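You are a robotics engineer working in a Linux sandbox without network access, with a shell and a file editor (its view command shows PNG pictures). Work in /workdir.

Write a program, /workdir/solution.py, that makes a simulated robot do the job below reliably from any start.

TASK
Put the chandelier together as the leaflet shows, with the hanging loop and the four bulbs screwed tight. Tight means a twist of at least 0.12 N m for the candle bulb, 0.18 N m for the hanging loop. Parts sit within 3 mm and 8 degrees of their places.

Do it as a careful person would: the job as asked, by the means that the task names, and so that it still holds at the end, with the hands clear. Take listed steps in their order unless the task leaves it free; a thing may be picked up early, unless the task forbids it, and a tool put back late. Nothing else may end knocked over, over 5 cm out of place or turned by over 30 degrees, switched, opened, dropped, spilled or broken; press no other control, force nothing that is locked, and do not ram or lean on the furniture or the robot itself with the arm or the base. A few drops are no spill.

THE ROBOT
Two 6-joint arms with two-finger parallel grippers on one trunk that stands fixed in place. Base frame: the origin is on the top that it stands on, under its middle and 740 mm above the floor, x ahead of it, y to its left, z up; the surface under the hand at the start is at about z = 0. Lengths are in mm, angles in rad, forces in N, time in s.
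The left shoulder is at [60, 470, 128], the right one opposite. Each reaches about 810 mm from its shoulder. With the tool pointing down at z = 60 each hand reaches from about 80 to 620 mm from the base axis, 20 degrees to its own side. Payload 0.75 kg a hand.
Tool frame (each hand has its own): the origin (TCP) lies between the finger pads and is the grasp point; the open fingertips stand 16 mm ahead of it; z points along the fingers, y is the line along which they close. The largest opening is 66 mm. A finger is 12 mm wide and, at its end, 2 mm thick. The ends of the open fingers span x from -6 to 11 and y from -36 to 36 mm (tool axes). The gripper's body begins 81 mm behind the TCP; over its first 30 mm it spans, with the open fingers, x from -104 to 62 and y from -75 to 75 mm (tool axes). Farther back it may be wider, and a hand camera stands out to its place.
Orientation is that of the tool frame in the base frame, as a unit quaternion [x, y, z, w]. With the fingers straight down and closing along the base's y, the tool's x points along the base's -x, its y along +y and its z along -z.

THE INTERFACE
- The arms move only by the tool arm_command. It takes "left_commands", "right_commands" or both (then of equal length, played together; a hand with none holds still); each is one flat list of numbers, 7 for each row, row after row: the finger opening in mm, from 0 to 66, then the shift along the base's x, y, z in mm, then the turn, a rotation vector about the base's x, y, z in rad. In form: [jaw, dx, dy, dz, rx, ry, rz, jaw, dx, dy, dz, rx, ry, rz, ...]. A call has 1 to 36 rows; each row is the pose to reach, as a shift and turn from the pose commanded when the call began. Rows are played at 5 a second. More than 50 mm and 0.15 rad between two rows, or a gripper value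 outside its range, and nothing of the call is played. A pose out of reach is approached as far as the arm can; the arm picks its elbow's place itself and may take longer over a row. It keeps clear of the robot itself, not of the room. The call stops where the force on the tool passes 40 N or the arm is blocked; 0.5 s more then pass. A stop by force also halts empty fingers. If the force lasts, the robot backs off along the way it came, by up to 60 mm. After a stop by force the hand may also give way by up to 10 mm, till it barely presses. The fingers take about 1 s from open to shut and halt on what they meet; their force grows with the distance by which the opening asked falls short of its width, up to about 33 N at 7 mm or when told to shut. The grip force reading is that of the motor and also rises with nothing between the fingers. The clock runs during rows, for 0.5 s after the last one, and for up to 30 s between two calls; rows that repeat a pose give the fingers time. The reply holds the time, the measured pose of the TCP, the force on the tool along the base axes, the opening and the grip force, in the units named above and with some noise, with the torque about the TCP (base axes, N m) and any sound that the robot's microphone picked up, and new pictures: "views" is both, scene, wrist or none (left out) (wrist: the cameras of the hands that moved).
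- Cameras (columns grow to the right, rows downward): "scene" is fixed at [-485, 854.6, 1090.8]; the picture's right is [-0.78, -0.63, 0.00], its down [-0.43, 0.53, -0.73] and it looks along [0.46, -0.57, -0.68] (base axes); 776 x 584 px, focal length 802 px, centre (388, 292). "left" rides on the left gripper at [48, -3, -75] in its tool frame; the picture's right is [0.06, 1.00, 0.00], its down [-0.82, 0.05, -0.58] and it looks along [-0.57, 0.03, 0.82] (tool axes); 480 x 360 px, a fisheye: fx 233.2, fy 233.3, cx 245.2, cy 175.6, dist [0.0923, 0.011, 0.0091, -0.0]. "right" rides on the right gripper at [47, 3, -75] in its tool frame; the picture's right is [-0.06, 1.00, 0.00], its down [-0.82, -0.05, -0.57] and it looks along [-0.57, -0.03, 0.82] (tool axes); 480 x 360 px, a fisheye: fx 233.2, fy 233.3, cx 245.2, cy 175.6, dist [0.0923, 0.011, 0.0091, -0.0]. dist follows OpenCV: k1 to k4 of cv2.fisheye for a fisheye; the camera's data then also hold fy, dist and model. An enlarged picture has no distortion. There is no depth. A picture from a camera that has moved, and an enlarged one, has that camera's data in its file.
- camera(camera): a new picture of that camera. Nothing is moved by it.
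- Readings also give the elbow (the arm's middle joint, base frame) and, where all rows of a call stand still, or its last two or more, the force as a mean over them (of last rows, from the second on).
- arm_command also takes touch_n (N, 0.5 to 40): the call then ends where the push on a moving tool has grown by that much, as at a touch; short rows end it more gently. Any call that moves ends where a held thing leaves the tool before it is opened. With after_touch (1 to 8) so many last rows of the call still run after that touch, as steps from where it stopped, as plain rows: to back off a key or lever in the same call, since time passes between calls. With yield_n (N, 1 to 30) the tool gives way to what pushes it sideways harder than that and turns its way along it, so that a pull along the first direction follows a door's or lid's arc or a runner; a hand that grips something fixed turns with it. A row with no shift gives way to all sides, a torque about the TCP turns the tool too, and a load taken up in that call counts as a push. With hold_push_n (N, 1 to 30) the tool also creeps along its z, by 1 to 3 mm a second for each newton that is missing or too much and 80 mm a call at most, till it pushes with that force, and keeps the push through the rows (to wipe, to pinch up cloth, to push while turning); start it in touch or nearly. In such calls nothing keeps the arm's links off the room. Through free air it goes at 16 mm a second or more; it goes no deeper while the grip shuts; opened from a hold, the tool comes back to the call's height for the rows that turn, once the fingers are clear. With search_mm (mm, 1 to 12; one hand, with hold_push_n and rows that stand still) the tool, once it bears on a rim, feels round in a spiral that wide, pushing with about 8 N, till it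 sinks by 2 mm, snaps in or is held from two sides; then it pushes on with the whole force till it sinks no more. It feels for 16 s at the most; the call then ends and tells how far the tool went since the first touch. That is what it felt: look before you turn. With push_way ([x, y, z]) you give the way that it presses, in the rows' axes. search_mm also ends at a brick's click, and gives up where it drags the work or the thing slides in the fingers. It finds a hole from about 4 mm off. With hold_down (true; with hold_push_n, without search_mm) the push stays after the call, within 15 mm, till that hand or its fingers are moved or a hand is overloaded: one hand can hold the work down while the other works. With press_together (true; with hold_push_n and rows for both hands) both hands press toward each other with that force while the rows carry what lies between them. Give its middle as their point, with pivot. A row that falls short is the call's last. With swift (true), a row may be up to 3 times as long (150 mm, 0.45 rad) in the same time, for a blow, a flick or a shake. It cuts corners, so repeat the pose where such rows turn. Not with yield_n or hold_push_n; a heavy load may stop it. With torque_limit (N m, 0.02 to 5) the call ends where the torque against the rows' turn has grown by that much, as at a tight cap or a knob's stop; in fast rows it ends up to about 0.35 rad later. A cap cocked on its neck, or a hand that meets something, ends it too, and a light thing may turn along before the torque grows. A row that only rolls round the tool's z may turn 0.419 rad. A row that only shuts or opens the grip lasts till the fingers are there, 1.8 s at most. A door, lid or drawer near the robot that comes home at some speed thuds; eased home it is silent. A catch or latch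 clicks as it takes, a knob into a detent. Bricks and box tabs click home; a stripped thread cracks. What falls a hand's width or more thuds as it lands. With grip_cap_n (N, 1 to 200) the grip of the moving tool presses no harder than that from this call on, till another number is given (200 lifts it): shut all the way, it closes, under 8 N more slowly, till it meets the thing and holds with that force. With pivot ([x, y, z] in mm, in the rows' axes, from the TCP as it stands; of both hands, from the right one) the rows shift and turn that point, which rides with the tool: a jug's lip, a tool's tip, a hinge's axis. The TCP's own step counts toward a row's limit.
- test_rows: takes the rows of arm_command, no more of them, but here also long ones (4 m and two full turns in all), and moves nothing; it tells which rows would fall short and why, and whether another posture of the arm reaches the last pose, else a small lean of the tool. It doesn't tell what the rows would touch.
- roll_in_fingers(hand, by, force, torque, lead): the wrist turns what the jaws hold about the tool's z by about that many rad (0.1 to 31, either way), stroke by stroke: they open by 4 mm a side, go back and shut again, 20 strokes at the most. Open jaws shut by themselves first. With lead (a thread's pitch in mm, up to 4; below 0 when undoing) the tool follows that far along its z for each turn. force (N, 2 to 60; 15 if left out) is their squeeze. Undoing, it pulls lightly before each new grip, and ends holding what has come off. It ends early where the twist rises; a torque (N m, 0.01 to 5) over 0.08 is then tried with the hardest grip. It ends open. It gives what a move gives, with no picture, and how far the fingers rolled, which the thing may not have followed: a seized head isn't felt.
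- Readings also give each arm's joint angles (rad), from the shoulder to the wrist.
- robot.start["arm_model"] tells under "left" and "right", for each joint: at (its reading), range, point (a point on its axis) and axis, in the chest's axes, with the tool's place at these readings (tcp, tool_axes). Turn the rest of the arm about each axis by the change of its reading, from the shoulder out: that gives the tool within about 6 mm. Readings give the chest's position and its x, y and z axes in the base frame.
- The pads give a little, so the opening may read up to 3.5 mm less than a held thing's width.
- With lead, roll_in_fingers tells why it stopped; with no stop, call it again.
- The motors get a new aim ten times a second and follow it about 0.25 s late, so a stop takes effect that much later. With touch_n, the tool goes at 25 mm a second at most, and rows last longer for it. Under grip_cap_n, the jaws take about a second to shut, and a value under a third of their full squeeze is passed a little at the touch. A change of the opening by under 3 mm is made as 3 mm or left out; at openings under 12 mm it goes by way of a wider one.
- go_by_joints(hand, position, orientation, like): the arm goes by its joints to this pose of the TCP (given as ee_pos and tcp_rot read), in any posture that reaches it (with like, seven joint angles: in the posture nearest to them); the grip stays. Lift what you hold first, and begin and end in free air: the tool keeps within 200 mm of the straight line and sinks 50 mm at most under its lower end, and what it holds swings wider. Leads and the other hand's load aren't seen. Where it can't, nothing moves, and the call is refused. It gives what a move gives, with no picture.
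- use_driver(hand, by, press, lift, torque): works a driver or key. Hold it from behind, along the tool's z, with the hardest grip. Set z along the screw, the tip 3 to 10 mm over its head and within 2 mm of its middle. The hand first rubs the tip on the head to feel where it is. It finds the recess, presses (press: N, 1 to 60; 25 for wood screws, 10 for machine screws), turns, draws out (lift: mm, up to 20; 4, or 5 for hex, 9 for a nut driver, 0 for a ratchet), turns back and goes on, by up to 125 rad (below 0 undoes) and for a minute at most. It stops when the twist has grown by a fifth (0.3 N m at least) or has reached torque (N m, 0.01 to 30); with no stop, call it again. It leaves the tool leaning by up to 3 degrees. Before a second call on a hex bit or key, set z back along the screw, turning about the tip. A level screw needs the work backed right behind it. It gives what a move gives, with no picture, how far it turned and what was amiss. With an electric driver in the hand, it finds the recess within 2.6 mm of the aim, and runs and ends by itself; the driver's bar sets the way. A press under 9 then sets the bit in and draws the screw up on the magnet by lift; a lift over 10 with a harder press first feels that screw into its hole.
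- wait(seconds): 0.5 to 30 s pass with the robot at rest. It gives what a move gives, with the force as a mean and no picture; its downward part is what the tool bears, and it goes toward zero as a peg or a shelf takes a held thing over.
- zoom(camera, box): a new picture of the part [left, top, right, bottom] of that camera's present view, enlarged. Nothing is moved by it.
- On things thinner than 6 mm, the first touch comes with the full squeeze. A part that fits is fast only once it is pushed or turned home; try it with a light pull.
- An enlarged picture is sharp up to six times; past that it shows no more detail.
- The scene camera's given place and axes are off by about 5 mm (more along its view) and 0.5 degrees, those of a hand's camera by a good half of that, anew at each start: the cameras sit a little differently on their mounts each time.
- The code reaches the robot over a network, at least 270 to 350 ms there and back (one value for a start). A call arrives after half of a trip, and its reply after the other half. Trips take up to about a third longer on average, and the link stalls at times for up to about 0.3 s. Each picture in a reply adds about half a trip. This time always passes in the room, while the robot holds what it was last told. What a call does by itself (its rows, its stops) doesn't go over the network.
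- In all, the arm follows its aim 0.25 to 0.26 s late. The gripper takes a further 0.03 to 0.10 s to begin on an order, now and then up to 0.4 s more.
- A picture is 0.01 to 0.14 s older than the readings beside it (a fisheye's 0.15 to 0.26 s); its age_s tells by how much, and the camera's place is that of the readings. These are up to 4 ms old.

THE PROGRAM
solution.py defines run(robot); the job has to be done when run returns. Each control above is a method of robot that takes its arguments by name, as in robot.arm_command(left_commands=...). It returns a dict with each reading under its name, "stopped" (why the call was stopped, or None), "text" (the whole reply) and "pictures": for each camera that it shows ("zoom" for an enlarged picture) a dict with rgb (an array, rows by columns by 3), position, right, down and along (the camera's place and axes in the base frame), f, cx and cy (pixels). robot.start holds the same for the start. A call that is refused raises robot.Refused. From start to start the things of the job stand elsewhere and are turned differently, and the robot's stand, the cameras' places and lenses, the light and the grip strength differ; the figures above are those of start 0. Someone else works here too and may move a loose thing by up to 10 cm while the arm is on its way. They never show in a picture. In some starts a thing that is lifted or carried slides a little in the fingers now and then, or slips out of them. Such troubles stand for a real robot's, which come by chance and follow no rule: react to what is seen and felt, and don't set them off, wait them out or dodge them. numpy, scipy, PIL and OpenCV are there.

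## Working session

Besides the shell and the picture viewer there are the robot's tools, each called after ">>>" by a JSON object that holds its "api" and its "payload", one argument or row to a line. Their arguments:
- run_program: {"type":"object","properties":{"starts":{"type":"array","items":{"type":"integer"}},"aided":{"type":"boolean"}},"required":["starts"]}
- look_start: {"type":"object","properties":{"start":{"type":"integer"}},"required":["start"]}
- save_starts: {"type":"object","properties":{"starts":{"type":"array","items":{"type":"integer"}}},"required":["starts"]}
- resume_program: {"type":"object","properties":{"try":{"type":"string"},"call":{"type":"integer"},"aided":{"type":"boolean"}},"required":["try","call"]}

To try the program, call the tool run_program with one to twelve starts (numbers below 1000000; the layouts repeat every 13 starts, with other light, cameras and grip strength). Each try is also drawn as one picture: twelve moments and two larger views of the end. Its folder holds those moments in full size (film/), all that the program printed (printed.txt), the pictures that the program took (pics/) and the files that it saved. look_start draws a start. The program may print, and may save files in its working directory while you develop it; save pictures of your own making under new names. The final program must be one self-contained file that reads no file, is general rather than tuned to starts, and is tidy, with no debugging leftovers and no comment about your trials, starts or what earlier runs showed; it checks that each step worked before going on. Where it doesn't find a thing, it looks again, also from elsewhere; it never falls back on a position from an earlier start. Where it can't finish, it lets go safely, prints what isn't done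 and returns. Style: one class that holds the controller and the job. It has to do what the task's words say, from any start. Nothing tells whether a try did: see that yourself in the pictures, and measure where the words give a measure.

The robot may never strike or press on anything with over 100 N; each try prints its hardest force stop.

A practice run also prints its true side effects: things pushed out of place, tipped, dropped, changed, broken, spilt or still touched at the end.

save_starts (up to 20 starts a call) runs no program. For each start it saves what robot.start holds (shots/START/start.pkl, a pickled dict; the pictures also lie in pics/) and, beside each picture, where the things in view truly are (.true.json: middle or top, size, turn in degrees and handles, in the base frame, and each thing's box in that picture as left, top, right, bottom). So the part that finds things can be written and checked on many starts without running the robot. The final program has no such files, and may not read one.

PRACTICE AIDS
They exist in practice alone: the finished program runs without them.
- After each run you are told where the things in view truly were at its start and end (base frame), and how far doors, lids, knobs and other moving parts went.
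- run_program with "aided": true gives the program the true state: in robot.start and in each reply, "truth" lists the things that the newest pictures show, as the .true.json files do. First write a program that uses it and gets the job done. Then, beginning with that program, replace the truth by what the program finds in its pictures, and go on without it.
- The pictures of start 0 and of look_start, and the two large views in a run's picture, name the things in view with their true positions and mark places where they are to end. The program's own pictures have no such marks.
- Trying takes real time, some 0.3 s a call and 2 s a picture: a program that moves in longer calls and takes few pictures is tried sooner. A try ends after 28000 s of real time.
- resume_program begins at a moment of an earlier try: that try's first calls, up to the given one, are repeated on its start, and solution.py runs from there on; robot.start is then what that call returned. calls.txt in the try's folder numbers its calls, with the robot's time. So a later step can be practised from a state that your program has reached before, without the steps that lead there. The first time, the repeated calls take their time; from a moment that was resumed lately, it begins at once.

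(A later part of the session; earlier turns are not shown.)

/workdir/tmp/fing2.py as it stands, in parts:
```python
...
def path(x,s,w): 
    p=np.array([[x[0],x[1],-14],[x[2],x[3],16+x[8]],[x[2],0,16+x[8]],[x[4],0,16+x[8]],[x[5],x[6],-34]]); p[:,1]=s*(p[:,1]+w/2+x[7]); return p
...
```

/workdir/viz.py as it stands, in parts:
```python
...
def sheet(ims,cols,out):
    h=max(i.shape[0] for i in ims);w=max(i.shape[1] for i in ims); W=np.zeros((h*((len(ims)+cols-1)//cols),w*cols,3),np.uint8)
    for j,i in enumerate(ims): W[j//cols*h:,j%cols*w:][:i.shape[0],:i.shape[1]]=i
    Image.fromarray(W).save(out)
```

```bash
cd /workdir && cat devrun.py devx.py; cat solution.py | tail -60; cat pr.sh calls.py ov.py sub.py
```

```text
"""dev wrapper: logs calls, saves overlays and state"""
import sys,time,pickle,os; sys.path.insert(0,'/workdir')
from core import *
import viz
exec(open('/workdir/devlog.py').read())
np.set_printoptions(suppress=True,linewidth=170,precision=2)
class Dev(Assembler):
    def __init__(s,robot):
        s.np=0; s.log=_Log(robot); s.verbose=True; super().__init__(s.log); os.makedirs('ov',exist_ok=True)
    def read(s,r):
        s.last=r
        if r.get('stopped'): print('  STOPPED',r['stopped'])
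        return super().read(r)
    def match(s,P,*a,**k):
        fits=super().match(P,*a,**k); s.np+=1; s.fits=fits
        viz.Image.fromarray(viz.overlay(P,fits)).save(f'ov/{s.np:03d}.png')
        pickle.dump(dict(call=s.log.n-1,pose=P.pose,tool=s.where(P.arm),bodies=[(b.kind,s.where(b),b.seen) for b in s.known()]),open(f'ov/{s.np:03d}.pkl','wb'))
        if s.verbose: print(f'  pic {s.np} call {s.log.n-1}',P.arm.name[0],' '.join(f'{b.kind}:{b.seen:.2f}' for b in s.known() if b.in_view>0),'fing',[round(float(f.share),2) for f in fits if f.body is P.arm])
        return fits
    def cal(s):
        for a in s.arms:
            sd=np.sqrt(np.diag(s.spread)); print(a.name,'dq',np.degrees(a.errors[:6]),'sd',np.degrees(sd[a.slot][:6]),'shift',a.errors[12:],'mount',difference(a.camera.pose,a.mount)[:3],'lag',a.lag[:3],a.lag[3:]*1000,'slack',a.slack*1000)
        f=s.frame.pose
        if f is not None: print('frame',f[:3,3],np.degrees(turn_vector(f[:3,:3])))
    quiet=False
    def show(s,a,goal=None,tag=''):
        if s.quiet: return
        t=s.where(a); r=s.last; d=difference(t,goal) if goal is not None else np.zeros(6)
        print(tag,a.name[0],'tcp',t[:3,3].round(1),'err',d[:3].round(1),np.degrees(d[3:]).round(1),'F',r[a.name+'_contact_force'],'M',r[a.name+'_moment'],'w',a.opening,r[a.name+'_grasp_force'],'t',r['clock'],'call',s.log.n-1)
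    def truth_err(s):
        T=s.log.start.get('truth') or []
        T=T['things'] if isinstance(T,dict) else T
        for b in s.parts:
            if b.pose is None: print(b.kind,None,end='; '); continue
            p=s.where(b)[:3,3]; e=min((p[:2]-np.array(t['centre'][:2]) for t in T),key=np.linalg.norm,default=0)
            print(b.kind,p[:2].round(),np.round(e,1),end='; ')
        print()
from devrun import *
from devrun import _Log
NM={'drip dish':'dish','candle collar':'collar','candle sleeve':'sleeve','center vase':'vase','neck bead':'bead','candle bulb':'bulb'}
class X(Dev):
    def park(A,a):
        side=np.sign(a.points[1,1]); A.travel(a,pose((280,side*450,240),hand_axes(0,0)))
    def setup(A):
        A.verbose=False
        for a in A.arms:
            side=np.sign(a.points[1,1]); A.drive(a,sum(A.route(a,g:=pose((230,side*330,260),hand_axes(-side*.7,0)),A.posture(a,g),290),[]))
        for a in A.arms:
            side=np.sign(a.points[1,1]); c=np.array([190,0,60.])
            for dist,sw,lean in[(400,0,.3),(330,.8*side,0.25),(300,-.7*side,0.1)]:
                if A.frame.pose is not None: c=A.frame.pose[:3,3]+60*UP
                g=A.view_pose(a,c,dist,sw,lean)
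                if A.posture(a,g) is None: continue
                A.travel(a,g); A.look_at_frame(a)
            A.park(a)
        T=A.log.start['truth']; T=T['things'] if isinstance(T,dict) else T; seen=set()
        for t in T+[dict(name='candle bulb',centre=[270.,-166.-66*k,50]) for k in range(4)]:
            key=(t['name'],t['centre'][0],t['centre'][1])
            if key in seen or t['name'] not in NM: continue
            seen.add(key); b=[b for b in A.parts if b.kind==NM[t['name']] and b.pose is None][0]
            A.assume(b,None,pose((*t['centre'][:2],6.*(b.kind=='bulb'))),[4,4,.2,.002,.002,.002])
        if abs(A.get('vase')[0].pose[0,3]-64)<1: A.assume(A.get('loop')[0],None,pose((100.8,-352,0),turn(np.radians(-72.7)*UP)),[4,4,.2,.002,.002,.05])
        A.verbose=True; A.cal()
    def get(A,k): return [b for b in A.parts if b.kind==k]
    def held(A,a,tag=''):
        if A.quiet: return
        b=a.load; print(tag,'held',apply(b.pose,GRIPS[b.kind].height*UP),'axis',b.pose[:3,2],'sd',np.sqrt(np.diag(A.spread))[b.slot]*[1,1,1,57,57,57],'seen',round(b.seen,2))
    def seat(A,xy,z,top): return Record(parent=A.frame,position=np.r_[xy,z],entry=top)
    def bring(A,a,S,hd=None):
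        part=a.load; top=S.entry
        P=lambda z: apply(A.where(S.parent),np.r_[S.position[:2],z])
        ax=part.pose[:3,2]
        if hd is None: cost,hd=A.deliveries(a,part.kind,S,np.arctan2(-ax[0],-ax[2]))[0]; print('place',round(cost,2),np.degrees(hd))
        G=lambda z: A.carry_pose(a,P(z),hd)
        A.travel(a,G(top+14)); A.show(a,G(top+14),'hover')
        A.doubt(part,[1,.1,1,.005,.03,0]); A.doubt(A.frame,[.5,.5,0,0,0,.003]); A.look(a,P(top+15),70); A.held(a)
        A.settle(a,G(top+4),.8); A.show(a,G(top+4),'above'); A.look(a,P(top+10),60); A.held(a)
        A.settle(a,G(top+4),.8); A.show(a,G(top+4),'above')
        return G
    def lower(A,a,G,S):
        z1=S.position[2]+GRIPS[a.load.kind].drop
        for z in [max(S.entry-12,z1),z1+8,z1]:
            A.slide(a,G(z),3 if z>S.entry-13 else 6,learn=z<S.entry-13); A.show(a,G(z),f'down {z:.0f}')
    def finish(A,a,S):
        part=a.load; A.let_go(a,S.parent,[1,1,2,.02,.02,.05*(part.kind=='loop')]); yaw=np.arctan2(part.pose[1,0],part.pose[0,0]); part.pose=pose(S.position,turn(yaw*UP))
        A.slide(a,raised(A.where(a),max(S.entry-S.position[2],A.hover(part.kind)-20)+20),10); A.look(a,A.where(part)[:3,3]+20*UP,90); print('placed',part.pose[:3,3]-S.position,part.pose[:3,2],round(part.seen,2),'frame',A.frame.pose[:3,3],np.degrees(turn_vector(A.frame.pose[:3,:3])))
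    def free(A,k): return [b for b in A.get(k) if b.parent is None]
    def doplan(A,parts,S,leans=LEANS):
        t=time.time(); p=A.plan(parts,S,leans)
        print('plan',parts[0].kind,p and (p.arm.name,A.where(p.part)[:2,3].round(),p.lean,round(np.degrees(p.heading)),round(p.cost,2)),round(time.time()-t,1),'s'); return p
    def move(A,parts,S):
        p=A.doplan(parts,S)
        if p is None: return False
        for o in A.arms:
            if o is not p.arm and abs(A.where(o)[1,3])<400: A.park(o)
        A.pick(p); G=A.bring(p.arm,S); A.lower(p.arm,G,S); A.finish(p.arm,S); return True
    def roll(A,a,angle,dz=0,step=.13,**opt):
        t=A.where(a); n=int(abs(angle)/step)+1
        r=A.drive(a,[raised(t@pose(axes=turn(angle*(k+1)/n*UP)),dz*min(1,(k+1)/3)) for k in range(n)],**opt)
        for l in r['text'].split('\n'):
            if 'sound' in l.lower() or 'heard' in l.lower(): print('   ',l)
        return r
    def fr(A): return A.frame.pose[:2,3].round(1),round(np.degrees(turn_vector(A.frame.pose[:3,:3])[2]),1)
    def save(A,name):
        pickle.dump({k:v for k,v in A.__dict__.items() if k not in('robot','log','fits','last')},open(f'/workdir/tmp/{name}.pkl','wb')); print('STATE',name,'at call',A.log.n-1)
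def restore(robot,name,cls=X):
    A=cls.__new__(cls); A.__dict__.update(pickle.load(open(f'/workdir/tmp/{name}.pkl','rb'))); A.log=A.robot=_Log(robot); A.last=robot.start; os.makedirs('ov',exist_ok=True); return A
import sys; sys.path.insert(0,'/workdir')
from devx import *
from PIL import Image
def run(robot):
    print('T0',time.time()); A=X(robot); L,R=A.arms; A.setup(); A.verbose=False
    if A.get('loop')[0].pose is None:
        for kind,z in (('dish',42),('collar',44.3),('sleeve',60.3)):
            for k in (0,3): A.move(A.free(kind),A.seat(POSTS[k][:2,3],z,POST_TOP))
        A.park(L); A.park(R); print('T1',time.time()); return
    xy=POSTS[2][:2,3]; S=A.seat(xy,98,POST_TOP); p=A.doplan(A.get('bulb'),S,(0,)); a=p.arm; b=p.part; A.pick(p)
    c=np.array([200,-110,150.]); A.travel(a,A.carry_pose(a,c,1.2)); A.doubt(b,[1,.1,1,.005,.03,0]); A.look(a,c+45*UP,70); A.held(a)
    g=pose((150,60,215),hand_axes(-1.35,.55)); A.travel(L,g); A.look(L,c+20*UP,50); A.look(L,c+40*UP,90); A.park(L)
    P=lambda z: apply(A.frame.pose,np.r_[xy,z]); hd=A.azimuth(R,P(0))-.3; top=POST_TOP
    A.save('bulbheld'); G=A.bring(a,S,hd)
    for z in (top-5,top-10,top-15):
        A.slide(a,G(z),3,learn=False); A.show(a,G(z),f'down {z}'); print('  z',A.where(b)[2,3])
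    A.let_go(a,A.frame,[1,1,1.5,.05,.05,0]); A.look(a,P(150),80); print('stands',b.pose[:3,3]-P(0)+A.frame.pose[:3,3],b.pose[:3,2],b.seen); A.save('bulbin')
    r=A.read(A.robot.roll_in_fingers(hand='right',by=12,force=15,torque=.2,lead=1.5)); print([l for l in r['text'].split('\n') if not l.startswith(('left','chest'))])
    A.doubt(b,[1,1,4,.02,.02,0]); A.doubt(A.frame,[2,2,0,0,0,.03]); A.look(a,P(150),110); print('after',b.pose[:3,3],b.pose[:3,2],b.seen,A.fr()); print('T1',time.time())
#!/bin/bash
# pr.sh from-pattern nlines [run]
d=$(ls -d /workdir/runs/${3:-}* | tail -1); sed -n "/$1/,\$p" $d/printed.txt | cut -c1-200 | head -$2
import sys,rd,numpy as np
np.set_printoptions(suppress=True,linewidth=200,precision=2)
L=rd.load(sys.argv[1]); a,b=int(sys.argv[2]),int(sys.argv[3]); txt=len(sys.argv)>4
for n,name,kw,r in L:
    if a<=n<=b and name!='note':
        h=[k[:-9] for k in kw if k.endswith('_commands')] or [kw.get('hand') or kw.get('camera')]; h=h[0]
        rows=np.reshape(kw.get(f'{h}_commands',np.zeros(7)),(-1,7))
        if f'{h}_ee_pos' in r: print(n,name[:6],h[0],len(rows),rows[-1],'->',r[h+'_ee_pos'],np.array(r[h+'_joint angles'])[[0,1,3,4,5,6]],r[h+'_contact_force'],r['stopped'] or '')
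        else: print(n,name,kw)
        if txt: print(r['text'])
import sys,glob; sys.path.insert(0,'/workdir')
import viz,numpy as np,cv2
from PIL import Image
r=sys.argv[1]; d=sorted(glob.glob(f'/workdir/runs/{r}*'))[0] if r!='last' else sorted(glob.glob('/workdir/runs/*'))[-1]
cols=int(sys.argv[2]); k=float(sys.argv[3]); ims=[]
for n in sys.argv[4:]:
    f=f'{d}/ov/{int(n):03d}.png' if n.isdigit() else glob.glob(f'{d}/{n}*')[0]
    im=cv2.resize(np.array(Image.open(f).convert('RGB')),None,fx=k,fy=k,interpolation=cv2.INTER_AREA if k<1 else cv2.INTER_CUBIC); cv2.putText(im,n[-14:],(3,14),0,.5,(255,255,0),1,cv2.LINE_AA); ims.append(im)
viz.sheet(ims,cols,'/workdir/tmp/a.png')
def sub(f,a,b):
    f=f if '/' in f or f.endswith('.py') else __import__('glob').glob(f'/workdir/src/{f}_*')[0]
    s=open(f).read(); assert s.count(a)==1,(f,s.count(a),a); open(f,'w').write(s.replace(a,b))
def between(f,a,b,new):
    f=f if '/' in f or f.endswith('.py') else __import__('glob').glob(f'/workdir/src/{f}_*')[0]
    s=open(f).read(); i=s.index(a); j=s.index(b,i+1) if b else len(s); open(f,'w').write(s[:i]+new+s[j:])
```

```bash
cd /workdir && cat runs/023_start5/printed.txt | cut -c1-220 | sed -n 1,140p; python calls.py runs/023_start9 41 41 t
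```

```text
T0 1798572391.76422
left dq [-1.45  0.09 -0.13  0.13  2.59  1.89] sd [0.37 0.33 0.49 0.17 0.42 0.34] shift [0.47 0.91 0.28] mount [-0.92  2.2   1.91] lag [-0.68 -0.25 -9.36] [-21.89  13.63   2.2   -4.61   3.28   1.63   1.58  -1.93  -0.3   1
right dq [ 1.25  0.66 -0.13 -3.04 -1.46  2.3 ] sd [0.36 0.37 0.59 0.18 0.48 0.35] shift [-0.52 -1.08  0.12] mount [-2.83 -2.58 -2.53] lag [ 0.16 -0.19 -5.69] [10.72 10.47  0.49  2.87  3.47  0.31 -1.07  1.46  1.96 20.43 1
frame [186.09  30.13  -0.  ] [ 0.01 -0.04  0.87]
plan dish ('left', array([ 58., 203.]), 0.15, 330, np.float64(0.2)) 0.9 s
at grip l tcp [ 58.6 201.1  20.2] err [0.5 0.1 0.3] [ 0.1 -0.1  0.3] F [-0.3, 2.5, -1.3] M [-0.1, -0.01, 0.02] w 65.9 0.0 t 77.0 call 23
lifted l tcp [ 58.4 199.1  43.7] err [0. 0. 0.] [0. 0. 0.] F [0.4, -1.7, -0.7] M [0.13, 0.04, -0.07] w 56.6 16.7 t 82.3 call 25
place 0.0 300.0
hover l tcp [276.6 119.  149.2] err [2.1 0.3 1.6] [-0.3 -0.5  0.1] F [2.3, -2.5, 1.5] M [0.04, 0.07, -0.06] w 56.6 17.5 t 89.4 call 26
 held [3.06 0.07 7.54] axis [-0.14 -0.   -0.99] sd [0.16 0.14 0.27 0.47 0.68 0.  ] seen 0.81
above l tcp [273.7 119.1 136.9] err [-0.6  0.  -0.5] [ 0.2  0.1 -0.1] F [0.6, -1.6, 0.0] M [0.09, 0.01, 0.02] w 56.6 17.5 t 93.5 call 29
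 held [3.05 0.05 7.55] axis [-0.14 -0.01 -0.99] sd [0.13 0.12 0.25 0.39 0.49 0.  ] seen 0.85
above l tcp [274.1 119.2 137.2] err [-0.4  0.  -0.2] [-0.  -0.1 -0.2] F [-0.5, 0.5, -1.7] M [0.03, -0.04, -0.07] w 56.6 17.4 t 95.8 call 31
down 101 l tcp [275.7 117.8 123.6] err [ 1.2 -1.4  2.1] [-0.4 -0.1 -0.1] F [-1.0, 0.3, 1.0] M [-0.06, 0.02, -0.06] w 55.8 17.6 t 98.5 call 32
down 51 l tcp [275.5 117.2  73.8] err [ 1.  -2.2  2.4] [-0.6 -0.2  0.3] F [0.8, -1.3, 1.4] M [0.03, -0.02, 0.09] w 55.8 18.0 t 101.7 call 33
down 43 l tcp [275.2 117.9  64.7] err [ 0.6 -1.4  1.3] [-0.2 -0.1 -0.2] F [0.0, -0.8, 2.4] M [0.06, 0.06, -0.02] w 55.4 17.3 t 103.5 call 34
placed [ 0.24 -0.59  0.05] [-0.  0.  1.] 0.9 frame [186.42  31.66   0.31] [ 0.06 -0.06  0.73]
plan dish ('left', array([141., 189.]), 0.4, 230, np.float64(0.4)) 0.8 s
at grip l tcp [138.7 189.1  19. ] err [ 0.1  0.1 -0.6] [ 0.1 -0.   0.4] F [1.5, -3.4, -1.9] M [0.04, 0.02, -0.04] w 65.5 0.0 t 127.9 call 45
lifted l tcp [138.1 190.6  44.1] err [0. 0. 0.] [0. 0. 0.] F [-1.6, 1.1, -1.3] M [-0.03, -0.07, 0.07] w 55.4 19.5 t 133.1 call 47
place 0.05 290.0
hover l tcp [273.6 -56.7 149.3] err [-0.7 -1.9  3. ] [-0.1 -0.3 -0.4] F [-0.2, 0.3, -0.1] M [0.05, 0.06, -0.07] w 55.4 19.4 t 142.3 call 49
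 held [2.17 0.86 8.13] axis [-0.37  0.01 -0.93] sd [0.17 0.13 0.25 0.48 0.7  0.  ] seen 0.63
above l tcp [271.3 -56.1 138.2] err [-0.4  0.2  0.7] [-0.1 -0.  -0. ] F [-1.7, 4.8, -1.6] M [-0.06, -0.03, -0.09] w 55.4 19.5 t 144.9 call 51
 held [2.22 0.85 7.98] axis [-0.37  0.01 -0.93] sd [0.13 0.11 0.21 0.41 0.5  0.  ] seen 0.61
above l tcp [271.4 -56.3 138.6] err [-0.3 -0.1  1.4] [-0.2 -0.  -0. ] F [-1.0, 3.5, -0.8] M [-0.1, -0.07, -0.07] w 55.4 18.6 t 147.3 call 53
down 101 l tcp [271.4 -55.7 118.7] err [-0.3  0.5 -2.4] [0.2 0.1 0. ] F [-3.4, 6.2, -2.4] M [-0.13, -0.01, 0.02] w 55.4 19.2 t 149.9 call 54
down 51 l tcp [271.5 -55.8  70.3] err [-0.3  0.2 -0.9] [ 0.2  0.2 -0.1] F [-0.8, 0.7, 0.2] M [0.02, 0.0, 0.05] w 55.4 19.1 t 153.0 call 55
down 43 l tcp [271.7 -55.2  62.7] err [-0.1  0.9 -0.4] [-0.  -0.1 -0.2] F [-2.7, 5.1, -0.3] M [-0.07, -0.06, -0.05] w 55.0 18.7 t 154.8 call 56
placed [-0.61  0.77  0.92] [-0.  0.  1.] 0.87 frame [183.84  31.26   0.02] [ 0.11 -0.03  0.46]
plan collar ('left', array([240., 236.]), 0.0, 250, np.float64(0.07)) 1.1 s
at grip l tcp [235.  232.1  19.1] err [-0.8 -0.5 -0.5] [-0.2  0.2  0.3] F [0.4, -1.8, 0.8] M [0.06, 0.03, 0.03] w 48.0 0.0 t 174.7 call 65
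lifted l tcp [234.2 234.7  41.4] err [0. 0. 0.] [0. 0. 0.] F [-1.9, 1.0, -1.0] M [-0.07, -0.04, -0.03] w 31.6 17.8 t 180.6 call 67
place 0.0 300.0
hover l tcp [270.7 119.7 146.8] err [-1.2  1.1  0.8] [ 0.2 -0.1  0.4] F [-3.3, 3.6, -1.3] M [0.08, -0.02, 0.01] w 31.6 17.4 t 186.8 call 68
 held [ 3.4  -0.05  9.09] axis [-0.01 -0.   -1.  ] sd [0.23 0.14 0.26 0.47 0.77 0.  ] seen 0.6
above l tcp [273.2 117.6 136.2] err [ 0.3 -0.  -0.2] [-0.  -0.1 -0.1] F [3.3, -6.0, 0.8] M [0.09, 0.04, 0.02] w 31.6 17.8 t 194.1 call 73
 held [ 3.53 -0.07  8.91] axis [-0.02 -0.   -1.  ] sd [0.17 0.11 0.2  0.4  0.57 0.  ] seen 0.53
above l tcp [272.6 117.6 136.1] err [-0.3 -0.1 -0.1] [ 0. -0.  0.] F [0.9, -3.5, 0.0] M [0.09, 0.02, 0.05] w 31.6 18.0 t 196.4 call 75
down 101 l tcp [273.  116.6 120.5] err [ 0.  -1.   0.3] [-0.2 -0.   0.1] F [2.0, -4.4, 1.2] M [0.05, -0.01, -0.03] w 31.6 18.0 t 199.1 call 76
down 59 l tcp [272.3 117.7  79.7] err [-0.6  0.   1.3] [-0.   0.1  0. ] F [-0.6, 1.9, -0.9] M [-0.03, -0.09, 0.05] w 31.6 18.2 t 202.1 call 77
down 51 l tcp [273.3 118.2  71.3] err [0.3 0.4 0.8] [ 0.2 -0.2 -0.1] F [0.1, -0.8, 0.0] M [0.01, 0.08, -0.03] w 31.6 17.7 t 203.9 call 78
placed [ 0.8  -0.39 -0.1 ] [-0.02  0.03  1.  ] 0.67 frame [183.83  31.41  -0.  ] [ 0.06 -0.04  0.56]
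plan collar ('left', array([284., 293.]), 0.3, 350, np.float64(0.4)) 1.0 s
at grip l tcp [282.6 295.8  19.4] err [-0.7  0.1 -0.3] [-0.2  0.2  0.1] F [0.5, -0.7, -1.3] M [0.09, 0.03, 0.04] w 49.1 0.1 t 223.1 call 87
lifted l tcp [282.  296.3  43.8] err [0. 0. 0.] [0. 0. 0.] F [1.7, -2.9, -2.3] M [0.08, 0.02, 0.1] w 31.6 17.2 t 228.7 call 89
place 0.16 290.0
hover l tcp [271.4 -53.3 147.3] err [-0.7  0.7  0.9] [ 0.2 -0.  -0.3] F [-1.2, 4.1, -2.2] M [0.04, 0.05, -0.03] w 31.6 16.7 t 236.0 call 90
 held [ 2.11 -0.08  7.72] axis [-0.3  -0.   -0.95] sd [0.23 0.14 0.3  0.47 0.69 0.  ] seen 0.68
above l tcp [272.7 -56.6 134.8] err [-0.3 -0.2 -0.1] [ 0.   0.  -0.2] F [0.7, -3.0, 0.7] M [0.13, -0.01, 0.05] w 31.6 17.1 t 240.2 call 93
 held [ 2.16 -0.09  7.66] axis [-0.31 -0.   -0.95] sd [0.17 0.11 0.22 0.4  0.5  0.  ] seen 0.65
above l tcp [273.1 -57.1 134.1] err [ 0.1 -0.6 -0.8] [-0.2 -0.1  0.1] F [1.5, -2.4, 0.6] M [-0.08, -0.04, 0.01] w 31.6 17.3 t 245.8 call 97
down 101 l tcp [274.1 -58.4 127.2] err [ 1.  -2.   8.4] [-0.9 -0.4 -0.2] F [1.4, -6.9, 8.0] M [0.23, 0.2, 0.01] w 30.8 17.5 t 248.4 call 98
  STOPPED stopped in row 10 (left hand): the held thing left the tool; the commanded pose is now the measured one
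down 59 l tcp [274.  -58.2  84.4] err [ 0.9 -1.8  7.2] [-0.6 -0.3 -0. ] F [-0.3, 0.4, 0.4] M [-0.09, 0.05, 0.0] w 23.8 19.3 t 251.3 call 99
down 51 l tcp [274.4 -59.8  81.6] err [ 1.3 -3.5 12.4] [-1.4 -0.4  0.2] F [-0.6, 1.6, 6.1] M [-0.08, -0.02, 0.0] w 23.0 16.6 t 253.3 call 100
placed [0. 0. 0.] [0. 0. 1.] 0.07 frame [183.98  30.95  -0.04] [ 0.05 -0.02  0.56]
plan sleeve ('left', array([ 201., -153.]), 0.6, 300, np.float64(0.91)) 1.0 s
at grip l tcp [ 199.7 -153.1   39.5] err [ 0.6 -0.9  1.1] [ 0.1 -0.   0.2] F [-1.4, 3.0, -0.8] M [-0.1, -0.02, 0.0] w 42.5 0.0 t 272.9 call 110
lifted l tcp [ 199.8 -153.9   60.4] err [0. 0. 0.] [0. 0. 0.] F [1.1, -8.8, 0.2] M [0.14, 0.04, -0.06] w 24.2 13.1 t 278.8 call 112
place 0.01 300.0
hover l tcp [271.4 119.4 167.3] err [-0.2  0.   0.4] [-0.  -0.4 -0.2] F [2.9, -0.7, -0.9] M [-0.12, -0.08, -0.05] w 24.2 13.0 t 285.2 call 113
 held [4.99 0.21 3.6 ] axis [-0.57  0.   -0.82] sd [0.34 0.2  0.28 0.42 0.68 0.  ] seen 0.75
above l tcp [270.1 118.  156.8] err [-0.7 -0.1 -0. ] [-0.   0.   0.1] F [2.6, -2.0, -0.6] M [-0.06, -0.07, -0.08] w 24.2 12.7 t 287.7 call 115
 held [4.95 0.21 3.66] axis [-0.57 -0.   -0.82] sd [0.25 0.18 0.21 0.37 0.49 0.  ] seen 0.81
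above l tcp [270.  118.  157.9] err [-0.7 -0.   1. ] [-0.1 -0.2 -0.4] F [0.3, 1.9, -1.1] M [-0.06, -0.13, -0.1] w 24.2 12.4 t 296.7 call 121
down 101 l tcp [271.5 117.9 140. ] err [ 0.8 -0.1 -0.9] [0.2 0.1 0. ] F [1.0, -0.4, -0.7] M [0.08, 0.07, -0.02] w 24.2 12.5 t 299.3 call 122
down 69 l tcp [271.5 117.7 109. ] err [ 0.8 -0.4 -0.2] [-0.1  0.4  0.3] F [0.5, -3.1, 0.9] M [0.13, 0.02, 0.08] w 24.2 16.0 t 301.9 call 123
down 61 l tcp [271.2 117.7 101.7] err [ 0.5 -0.4  0.4] [-0.4  0.1  0.2] F [-0.7, 1.0, 0.6] M [-0.13, 0.0, 0.06] w 24.2 16.1 t 303.8 call 124
placed [-0.17  0.07  0.93] [ 0. -0.  1.] 0.96 frame [182.88  30.07   0.01] [ 0.04 -0.02  0.82]
plan sleeve ('right', array([  90., -242.]), 0.0, 140, np.float64(0.18)) 1.0 s
at grip r tcp [  87.6 -243.5   37. ] err [ 0.1 -0.6 -0.9] [-0.1 -0.  -0.5] F [-0.5, -2.3, 1.1] M [-0.09, 0.03, 0.02] w 42.1 0.0 t 331.4 call 135
lifted r tcp [  88.1 -241.5   60.8] err [0. 0. 0.] [0. 0. 0.] F [-0.9, 2.9, -0.4] M [-0.11, -0.04, -0.03] w 25.0 16.3 t 337.2 call 137
place 0.03 59.99999999999999
hover r tcp [272.3 -54.8 167.6] err [-0.9  0.5  3.4] [ 0.3 -0.2 -0.2] F [-0.1, 0.5, 1.0] M [-0.05, 0.11, -0.09] w 25.0 16.8 t 344.1 call 138
 held [1.93 0.01 2.82] axis [-0.  0. -1.] sd [0.42 0.22 0.3  0.37 0.66 0.  ] seen 0.88
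above r tcp [274.4 -57.4 154.8] err [ 1.4 -1.7  0.9] [ 0.  -0.  -0.1] F [-0.8, -4.6, 4.2] M [-0.09, -0.19, 0.0] w 24.2 13.6 t 354.9 call 145
 held [1.93 0.01 2.82] axis [-0.  0. -1.] sd [0.42 0.22 0.3  0.37 0.66 0.  ] seen 0.25
above r tcp [274.9 -56.7 154.2] err [ 2.1 -0.8  0.4] [ 0.1 -0.2 -0.1] F [4.9, 4.1, 12.6] M [-0.34, -0.18, 0.1] w 24.6 14.0 t 365.4 call 152
down 101 r tcp [275.1 -56.1 139.2] err [ 2.3 -0.1  1.4] [ 0.2 -0.2 -0.2] F [2.2, -3.1, 9.5] M [-0.07, -0.3, 0.14] w 24.2 13.6 t 368.0 call 153
  STOPPED stopped in row 7 (right hand): the force on the tool passed its limit at 40 N (the readings are from after the stop); the commanded pose is now the measured one
down 69 r tcp [279.7 -54.8 129.5] err [ 6.9  1.2 23.4] [ 1.5 -1.2 -0.4] F [-0.6, -0.4, -3.1] M [0.1, -0.05, 0.0] w 24.2 13.3 t 370.2 call 154
down 61 r tcp [269.1 -53.8 104.7] err [-3.7  2.2  6.6] [ 0.6 -0.4  0.6] F [-2.8, -4.3, -2.5] M [0.1, -0.06, -0.01] w 24.2 13.2 t 372.8 call 155
placed [0. 0. 0.] [0. 0. 1.] 0.0 frame [182.84  30.2    0.08] [0.02 0.01 0.37]
T1 1798572736.2262502
41 roll_i r 1 [0. 0. 0. 0. 0. 0. 0.] -> [96.2, -64.2, 151.8] [1.45 0.19 1.58 0.07 1.39 2.68] [-1.0, 0.3, 1.4] 
clock: 190.2
left_ee_pos: [277.9, 447.9, 238.0]
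left_tcp_rot: [0.042, 0.999, 0.002, 0.0]
left_contact_force: [0.0, 0.1, 0.3]
left_mean force: [0.1, 0.08, 0.12]
left_moment: [-0.01, -0.03, 0.02]
left_gripper_width: 65.9
left_grasp_force: 0.0
left_joint angles: [0.105, -0.463, 0.0, 1.984, -0.003, 1.621, 0.021]
left_elbow: [-20.1, 478.1, 423.1]
right_ee_pos: [96.2, -64.2, 151.8]
right_tcp_rot: [0.582, 0.812, -0.022, -0.023]
right_contact_force: [-1.0, 0.3, 1.4]
right_mean force: [-0.63, 0.32, 2.29]
right_moment: [-0.08, 0.02, 0.09]
right_gripper_width: 65.5
right_grasp_force: 0.0
right_joint angles: [1.45, 0.194, 0.0, 1.578, 0.065, 1.386, 2.683]
right_elbow: [74.0, -353.9, 411.0]
chest position: [0.1, -0.2, 127.9]
chest axes: [[1.0, 0.0, 0.0], [0.0, 1.0, 0.0], [0.0, 0.0, 1.0]]
fingers rolled: 5.899
strokes: 6
```

```bash
cd /workdir && cat devlog.py viz.py rd.py fit.py; ls runs/023_start5 runs/023_start5/ov runs/023_start5/film
```

```text
import pickle as _pk, zlib as _zl, os as _os
class _Log:
    """Development wrapper: records every call."""
    def __init__(s, robot):
        s._r = robot; s.Refused = robot.Refused; s.start = robot.start; s.f = open('log.pkl', 'wb'); s.n = 0
        s._put('start', {}, robot.start)
    def _put(s, name, kw, r):
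        q = dict(r)
        q['pictures'] = {c: dict({a: b for a, b in p.items() if a != 'rgb'}, crc=_zl.crc32(np.ascontiguousarray(p['rgb']).tobytes())) for c, p in (r.get('pictures') or {}).items()}
        _pk.dump((s.n, name, kw, q), s.f); s.f.flush(); s.n += 1
    def note(s, tag, **kw):
        _pk.dump((s.n, 'note', dict(kw, tag=tag), {}), s.f); s.f.flush()
    def __getattr__(s, name):
        fn = getattr(s._r, name)
        def call(**kw):
            r = fn(**kw); s._put(name, kw, r); return r
        return call
import numpy as np, cv2
from PIL import Image
MC=dict(black=(0,0,255),brass=(255,200,0),cream=(0,255,0),white=(255,255,255),teal=(0,255,255),brown=(255,0,0))
def overlay(P,fits,k=1.0,normals=False):
    im=cv2.resize((255*(np.clip((P.tones/16)**2-8,0,255)/255.)**.7).astype(np.uint8),None,fx=k,fy=k,interpolation=cv2.INTER_CUBIC)
    for f in fits:
        e=getattr(f,'edges',f); c=(255,0,80) if getattr(f,'share',1)>.35 else (0,120,255)
        for u,n in zip(e.pixels[::2],e.normals[::2]):
            x=((u+.5)*k-.5)*16; cv2.circle(im,(int(x[0]),int(x[1])),11,c,-1,cv2.LINE_AA,4)
            if normals: y=x+n*100; cv2.line(im,(int(x[0]),int(x[1])),(int(y[0]),int(y[1])),c,1,cv2.LINE_AA,4)
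    return im
def mats(P): return np.clip(sum(P.materials[k][...,None]*c for k,c in MC.items()),0,255).astype(np.uint8)
def heat(s): return np.clip(np.dstack([s,s,-s])*300,0,255).astype(np.uint8)
def sheet(ims,cols,out):
    h=max(i.shape[0] for i in ims);w=max(i.shape[1] for i in ims); W=np.zeros((h*((len(ims)+cols-1)//cols),w*cols,3),np.uint8)
    for j,i in enumerate(ims): W[j//cols*h:,j%cols*w:][:i.shape[0],:i.shape[1]]=i
    Image.fromarray(W).save(out)
import pickle, glob, zlib, os, json, numpy as np
from PIL import Image
def load(run):
    if not os.path.isdir(run): run=sorted(glob.glob(f'/workdir/runs/{int(run):03d}_*'))[0]
    fn=glob.glob(run+'/**/log.pkl',recursive=True)[0]
    L=[]
    with open(fn,'rb') as f:
        while True:
            try: L.append(pickle.load(f))
            except (EOFError,pickle.UnpicklingError): break
    ix=run+'/crc.json'
    if os.path.exists(ix): M={int(k):v for k,v in json.load(open(ix)).items()}
    else:
        M={zlib.crc32(np.asarray(Image.open(p).convert('RGB')).tobytes()):p for p in glob.glob(run+'/pics/*.png')}
        json.dump(M,open(ix,'w'))
    for n,name,kw,r in L:
        for c,p in r.get('pictures',{}).items(): p['file']=M.get(p['crc'])
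    return L
def rgb(p):
    if 'rgb' not in p: p['rgb']=np.asarray(Image.open(p['file']).convert('RGB'))
    return p['rgb']
"""dimension fitting on logged pictures"""
import sys,pickle,glob; sys.path.insert(0,'/workdir')
from core import *
import rd,viz
from scipy.optimize import least_squares
from scipy.spatial import cKDTree
np.set_printoptions(suppress=True,linewidth=170,precision=2)
_L={}
def getpic(run,n):
    d=sorted(glob.glob(f'/workdir/runs/{run}*'))[0]
    if d not in _L: _L[d]=rd.load(d)
    m=pickle.load(open(f'{d}/ov/{n:03d}.pkl','rb'))
    for k,name,kw,r in _L[d]:
        if k==m['call'] and name!='note': data=list(r['pictures'].values())[0]
    rd.rgb(data); P=lens(data); P.pose=m['pose']; sort_colours(P,data['rgb'],None); P.m=m; P.rgb=data['rgb']; return P
def fitdims(Ps,make,x0,sig,schedule=(20,12,6,4,3,2),shift=.4,hidden=None):
    """make(x,i)-> list of (piece,place)"""
    names=list(x0); x=np.r_[[x0[k] for k in names],np.zeros(2*len(Ps))]; xi=x.copy(); S=np.r_[[sig.get(k,3) for k in names],[shift]*(2*len(Ps))]
    def edges(x,i,sp=3):
        P=Ps[i]; items=make(dict(zip(names,x)),i); o=pose(P.pose[:3,:2]@x[len(names)+2*i:][:2]); items=[(pc,o@pl) for pc,pl in items]; out=[]
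        for a,(pc,pl) in enumerate(items):
            def hid(p):
                h=np.zeros(len(p),bool) if hidden is None else hidden(P,p)
                for b,(q,ql) in enumerate(items):
                    if b!=a: h|=hides(q,apply(inverse(ql),p),apply(inverse(ql),P.pose[:3,3]))
                return h
            if pc.material: out.append(piece_edges(P,pc,pl,hid,sp))
        return Record(pixels=np.vstack([e.pixels for e in out]),normals=np.vstack([e.normals for e in out]),outer=np.concatenate([e.outer for e in out]))
    for R in schedule:
        E=[]
        for i,P in enumerate(Ps):
            e=edges(x,i,4); t=across_edges(P.tones,e,R+2); sl=np.linalg.norm(t[:,2:]-t[:,:-2],axis=-1)/2; o=np.arange(-R,R+1)
            k=(np.minimum(sl[:,1:-1],25)*np.exp(-.5*(o/R)**2)+.01*sl[:,1:-1]).argmax(1)+1; a=np.arange(len(k))
            for _ in range(2): k=np.clip(k+(sl[a,k+1]>sl[a,k])-(sl[a,k-1]>sl[a,k]).astype(int),1,2*R+1)
            b,h,c=sl[a,k-1],sl[a,k],sl[a,k+1]; off=k-R-1+np.clip(.5*(c-b)/np.maximum(2*h-b-c,1e-6),-.5,.5); ok=h>3
            E.append(((e.pixels+off[:,None]*e.normals)[ok],e.pixels[ok],e.normals[ok]))
        def f(x):
            r=[]
            for i,(t,u,n) in enumerate(E):
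                e=edges(x,i,2); j=cKDTree(np.c_[e.pixels,e.normals*8]).query(np.c_[u,n*8])[1]; r.append(((t-e.pixels[j])*e.normals[j]).sum(1))
            return np.concatenate(r)
        r0=f(x); J=np.stack([(f(x+.1*v)-f(x-.1*v))/.2 for v in np.eye(len(x))],1); J=np.clip(J,-30,30); dx=np.zeros(len(x))
        for _ in range(6):
            w=1/(1+((r0+J@dx)/(R/3))**2)/16; dx=np.linalg.solve((J.T*w)@J+np.diag(1/S**2),-(J.T*w)@r0-(x-xi)/S**2)
        x=x+dx
    print({k:round(float(v),2) for k,v in zip(names,x)},'shift',x[len(names):],'med',np.median(np.abs(r0)).round(2))
    return [viz.overlay(P,[edges(x,i,4)]) for i,P in enumerate(Ps)]
runs/023_start5:
calls.txt
film
film.png
log.pkl
ov
pics
printed.txt
solution.py

runs/023_start5/film:
00_0s.png
01_19s.png
02_54s.png
03_75s.png
04_96s.png
05_125s.png
06_150s.png
07_191s.png
08_229s.png
09_270s.png
10_344s.png
11_387s.png

runs/023_start5/ov:
001.pkl
001.png
002.pkl
002.png
003.pkl
003.png
004.pkl
004.png
005.pkl
005.png
006.pkl
006.png
007.pkl
007.png
008.pkl
008.png
009.pkl
009.png
010.pkl
010.png
011.pkl
011.png
012.pkl
012.png
013.pkl
013.png
014.pkl
014.png
015.pkl
015.png
016.pkl
016.png
017.pkl
017.png
018.pkl
018.png
019.pkl
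019.png
020.pkl
020.png
021.pkl
021.png
022.pkl
022.png
023.pkl
023.png
024.pkl
024.png
025.pkl
025.png
026.pkl
026.png
027.pkl
027.png
028.pkl
028.png
029.pkl
029.png
030.pkl
030.png
```

```bash
cd /workdir && python ov.py 023_start5 4 0.75 12 13 14 16 17 18 20 21 22 24 25 26
```

```text
(no output)
```

View /workdir/tmp/a.png

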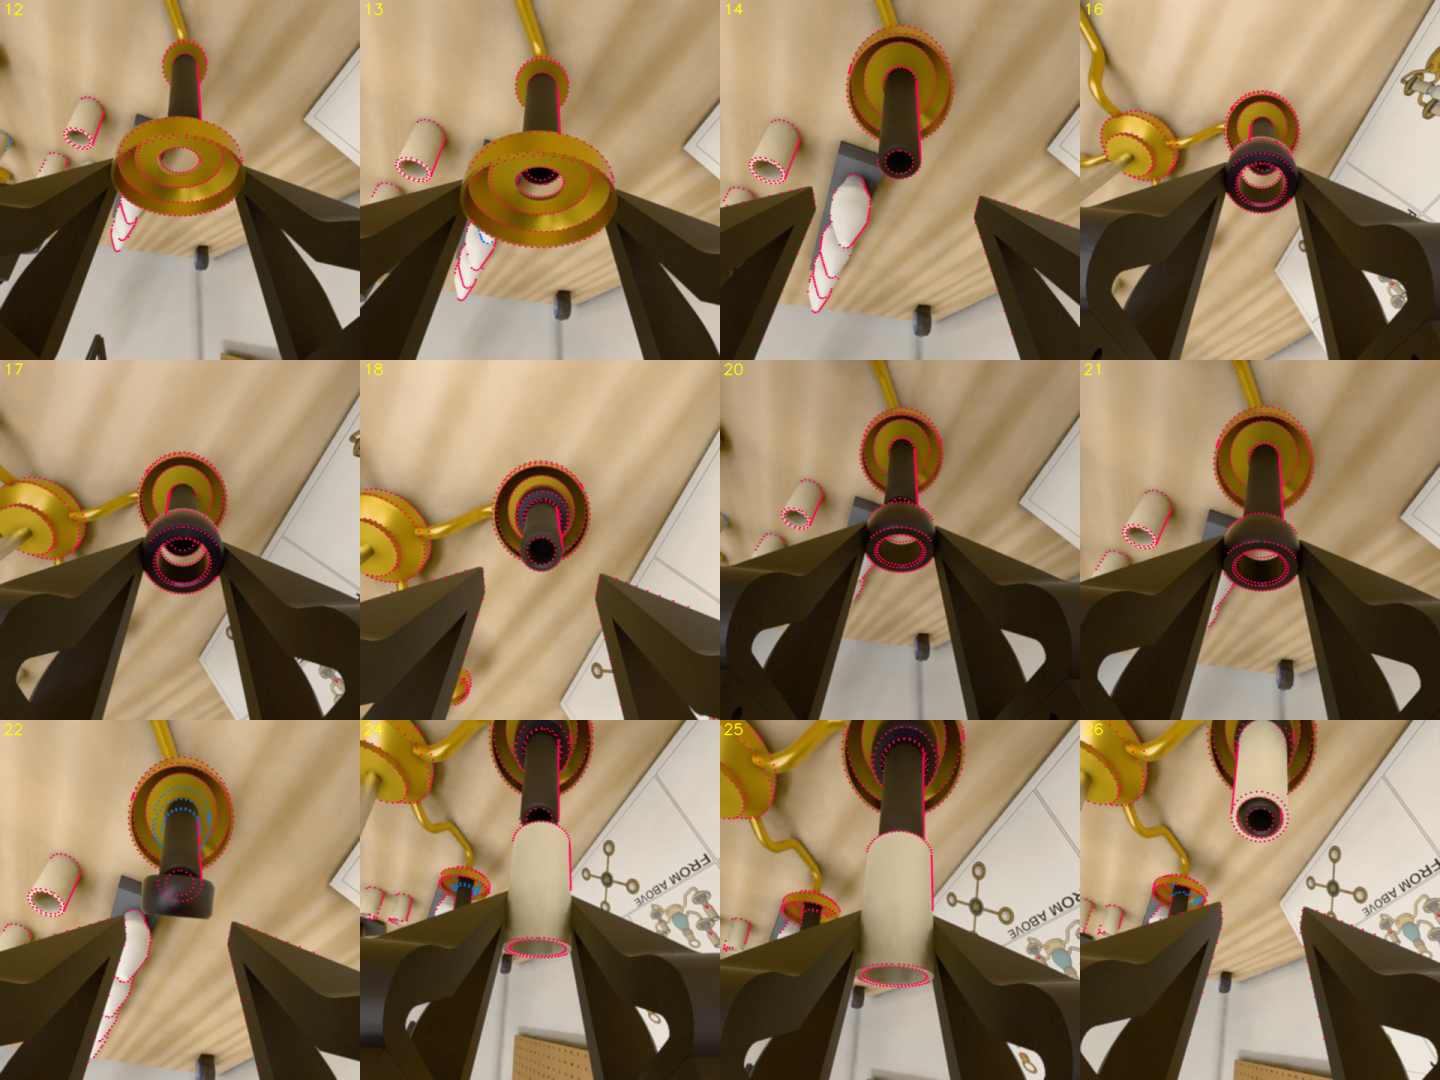

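```bash
cd /workdir && python ov.py 023_start9 3 1 8 9 10 12 13 14; cp tmp/a.png tmp/b.png; python - <<'E'
import sys; sys.path.insert(0,'/workdir')
import viz,numpy as np,cv2,glob
from PIL import Image
ims=[]
for s in (0,1,2,3,4,6):
    f=glob.glob(f'shots/{s}/pics/*scene.png')[0]; im=np.array(Image.open(f).convert('RGB')); ims.append(cv2.resize(im,None,fx=.7,fy=.7,interpolation=cv2.INTER_AREA))
viz.sheet(ims,3,'tmp/a.png')
E
```

```text
(no output)
```

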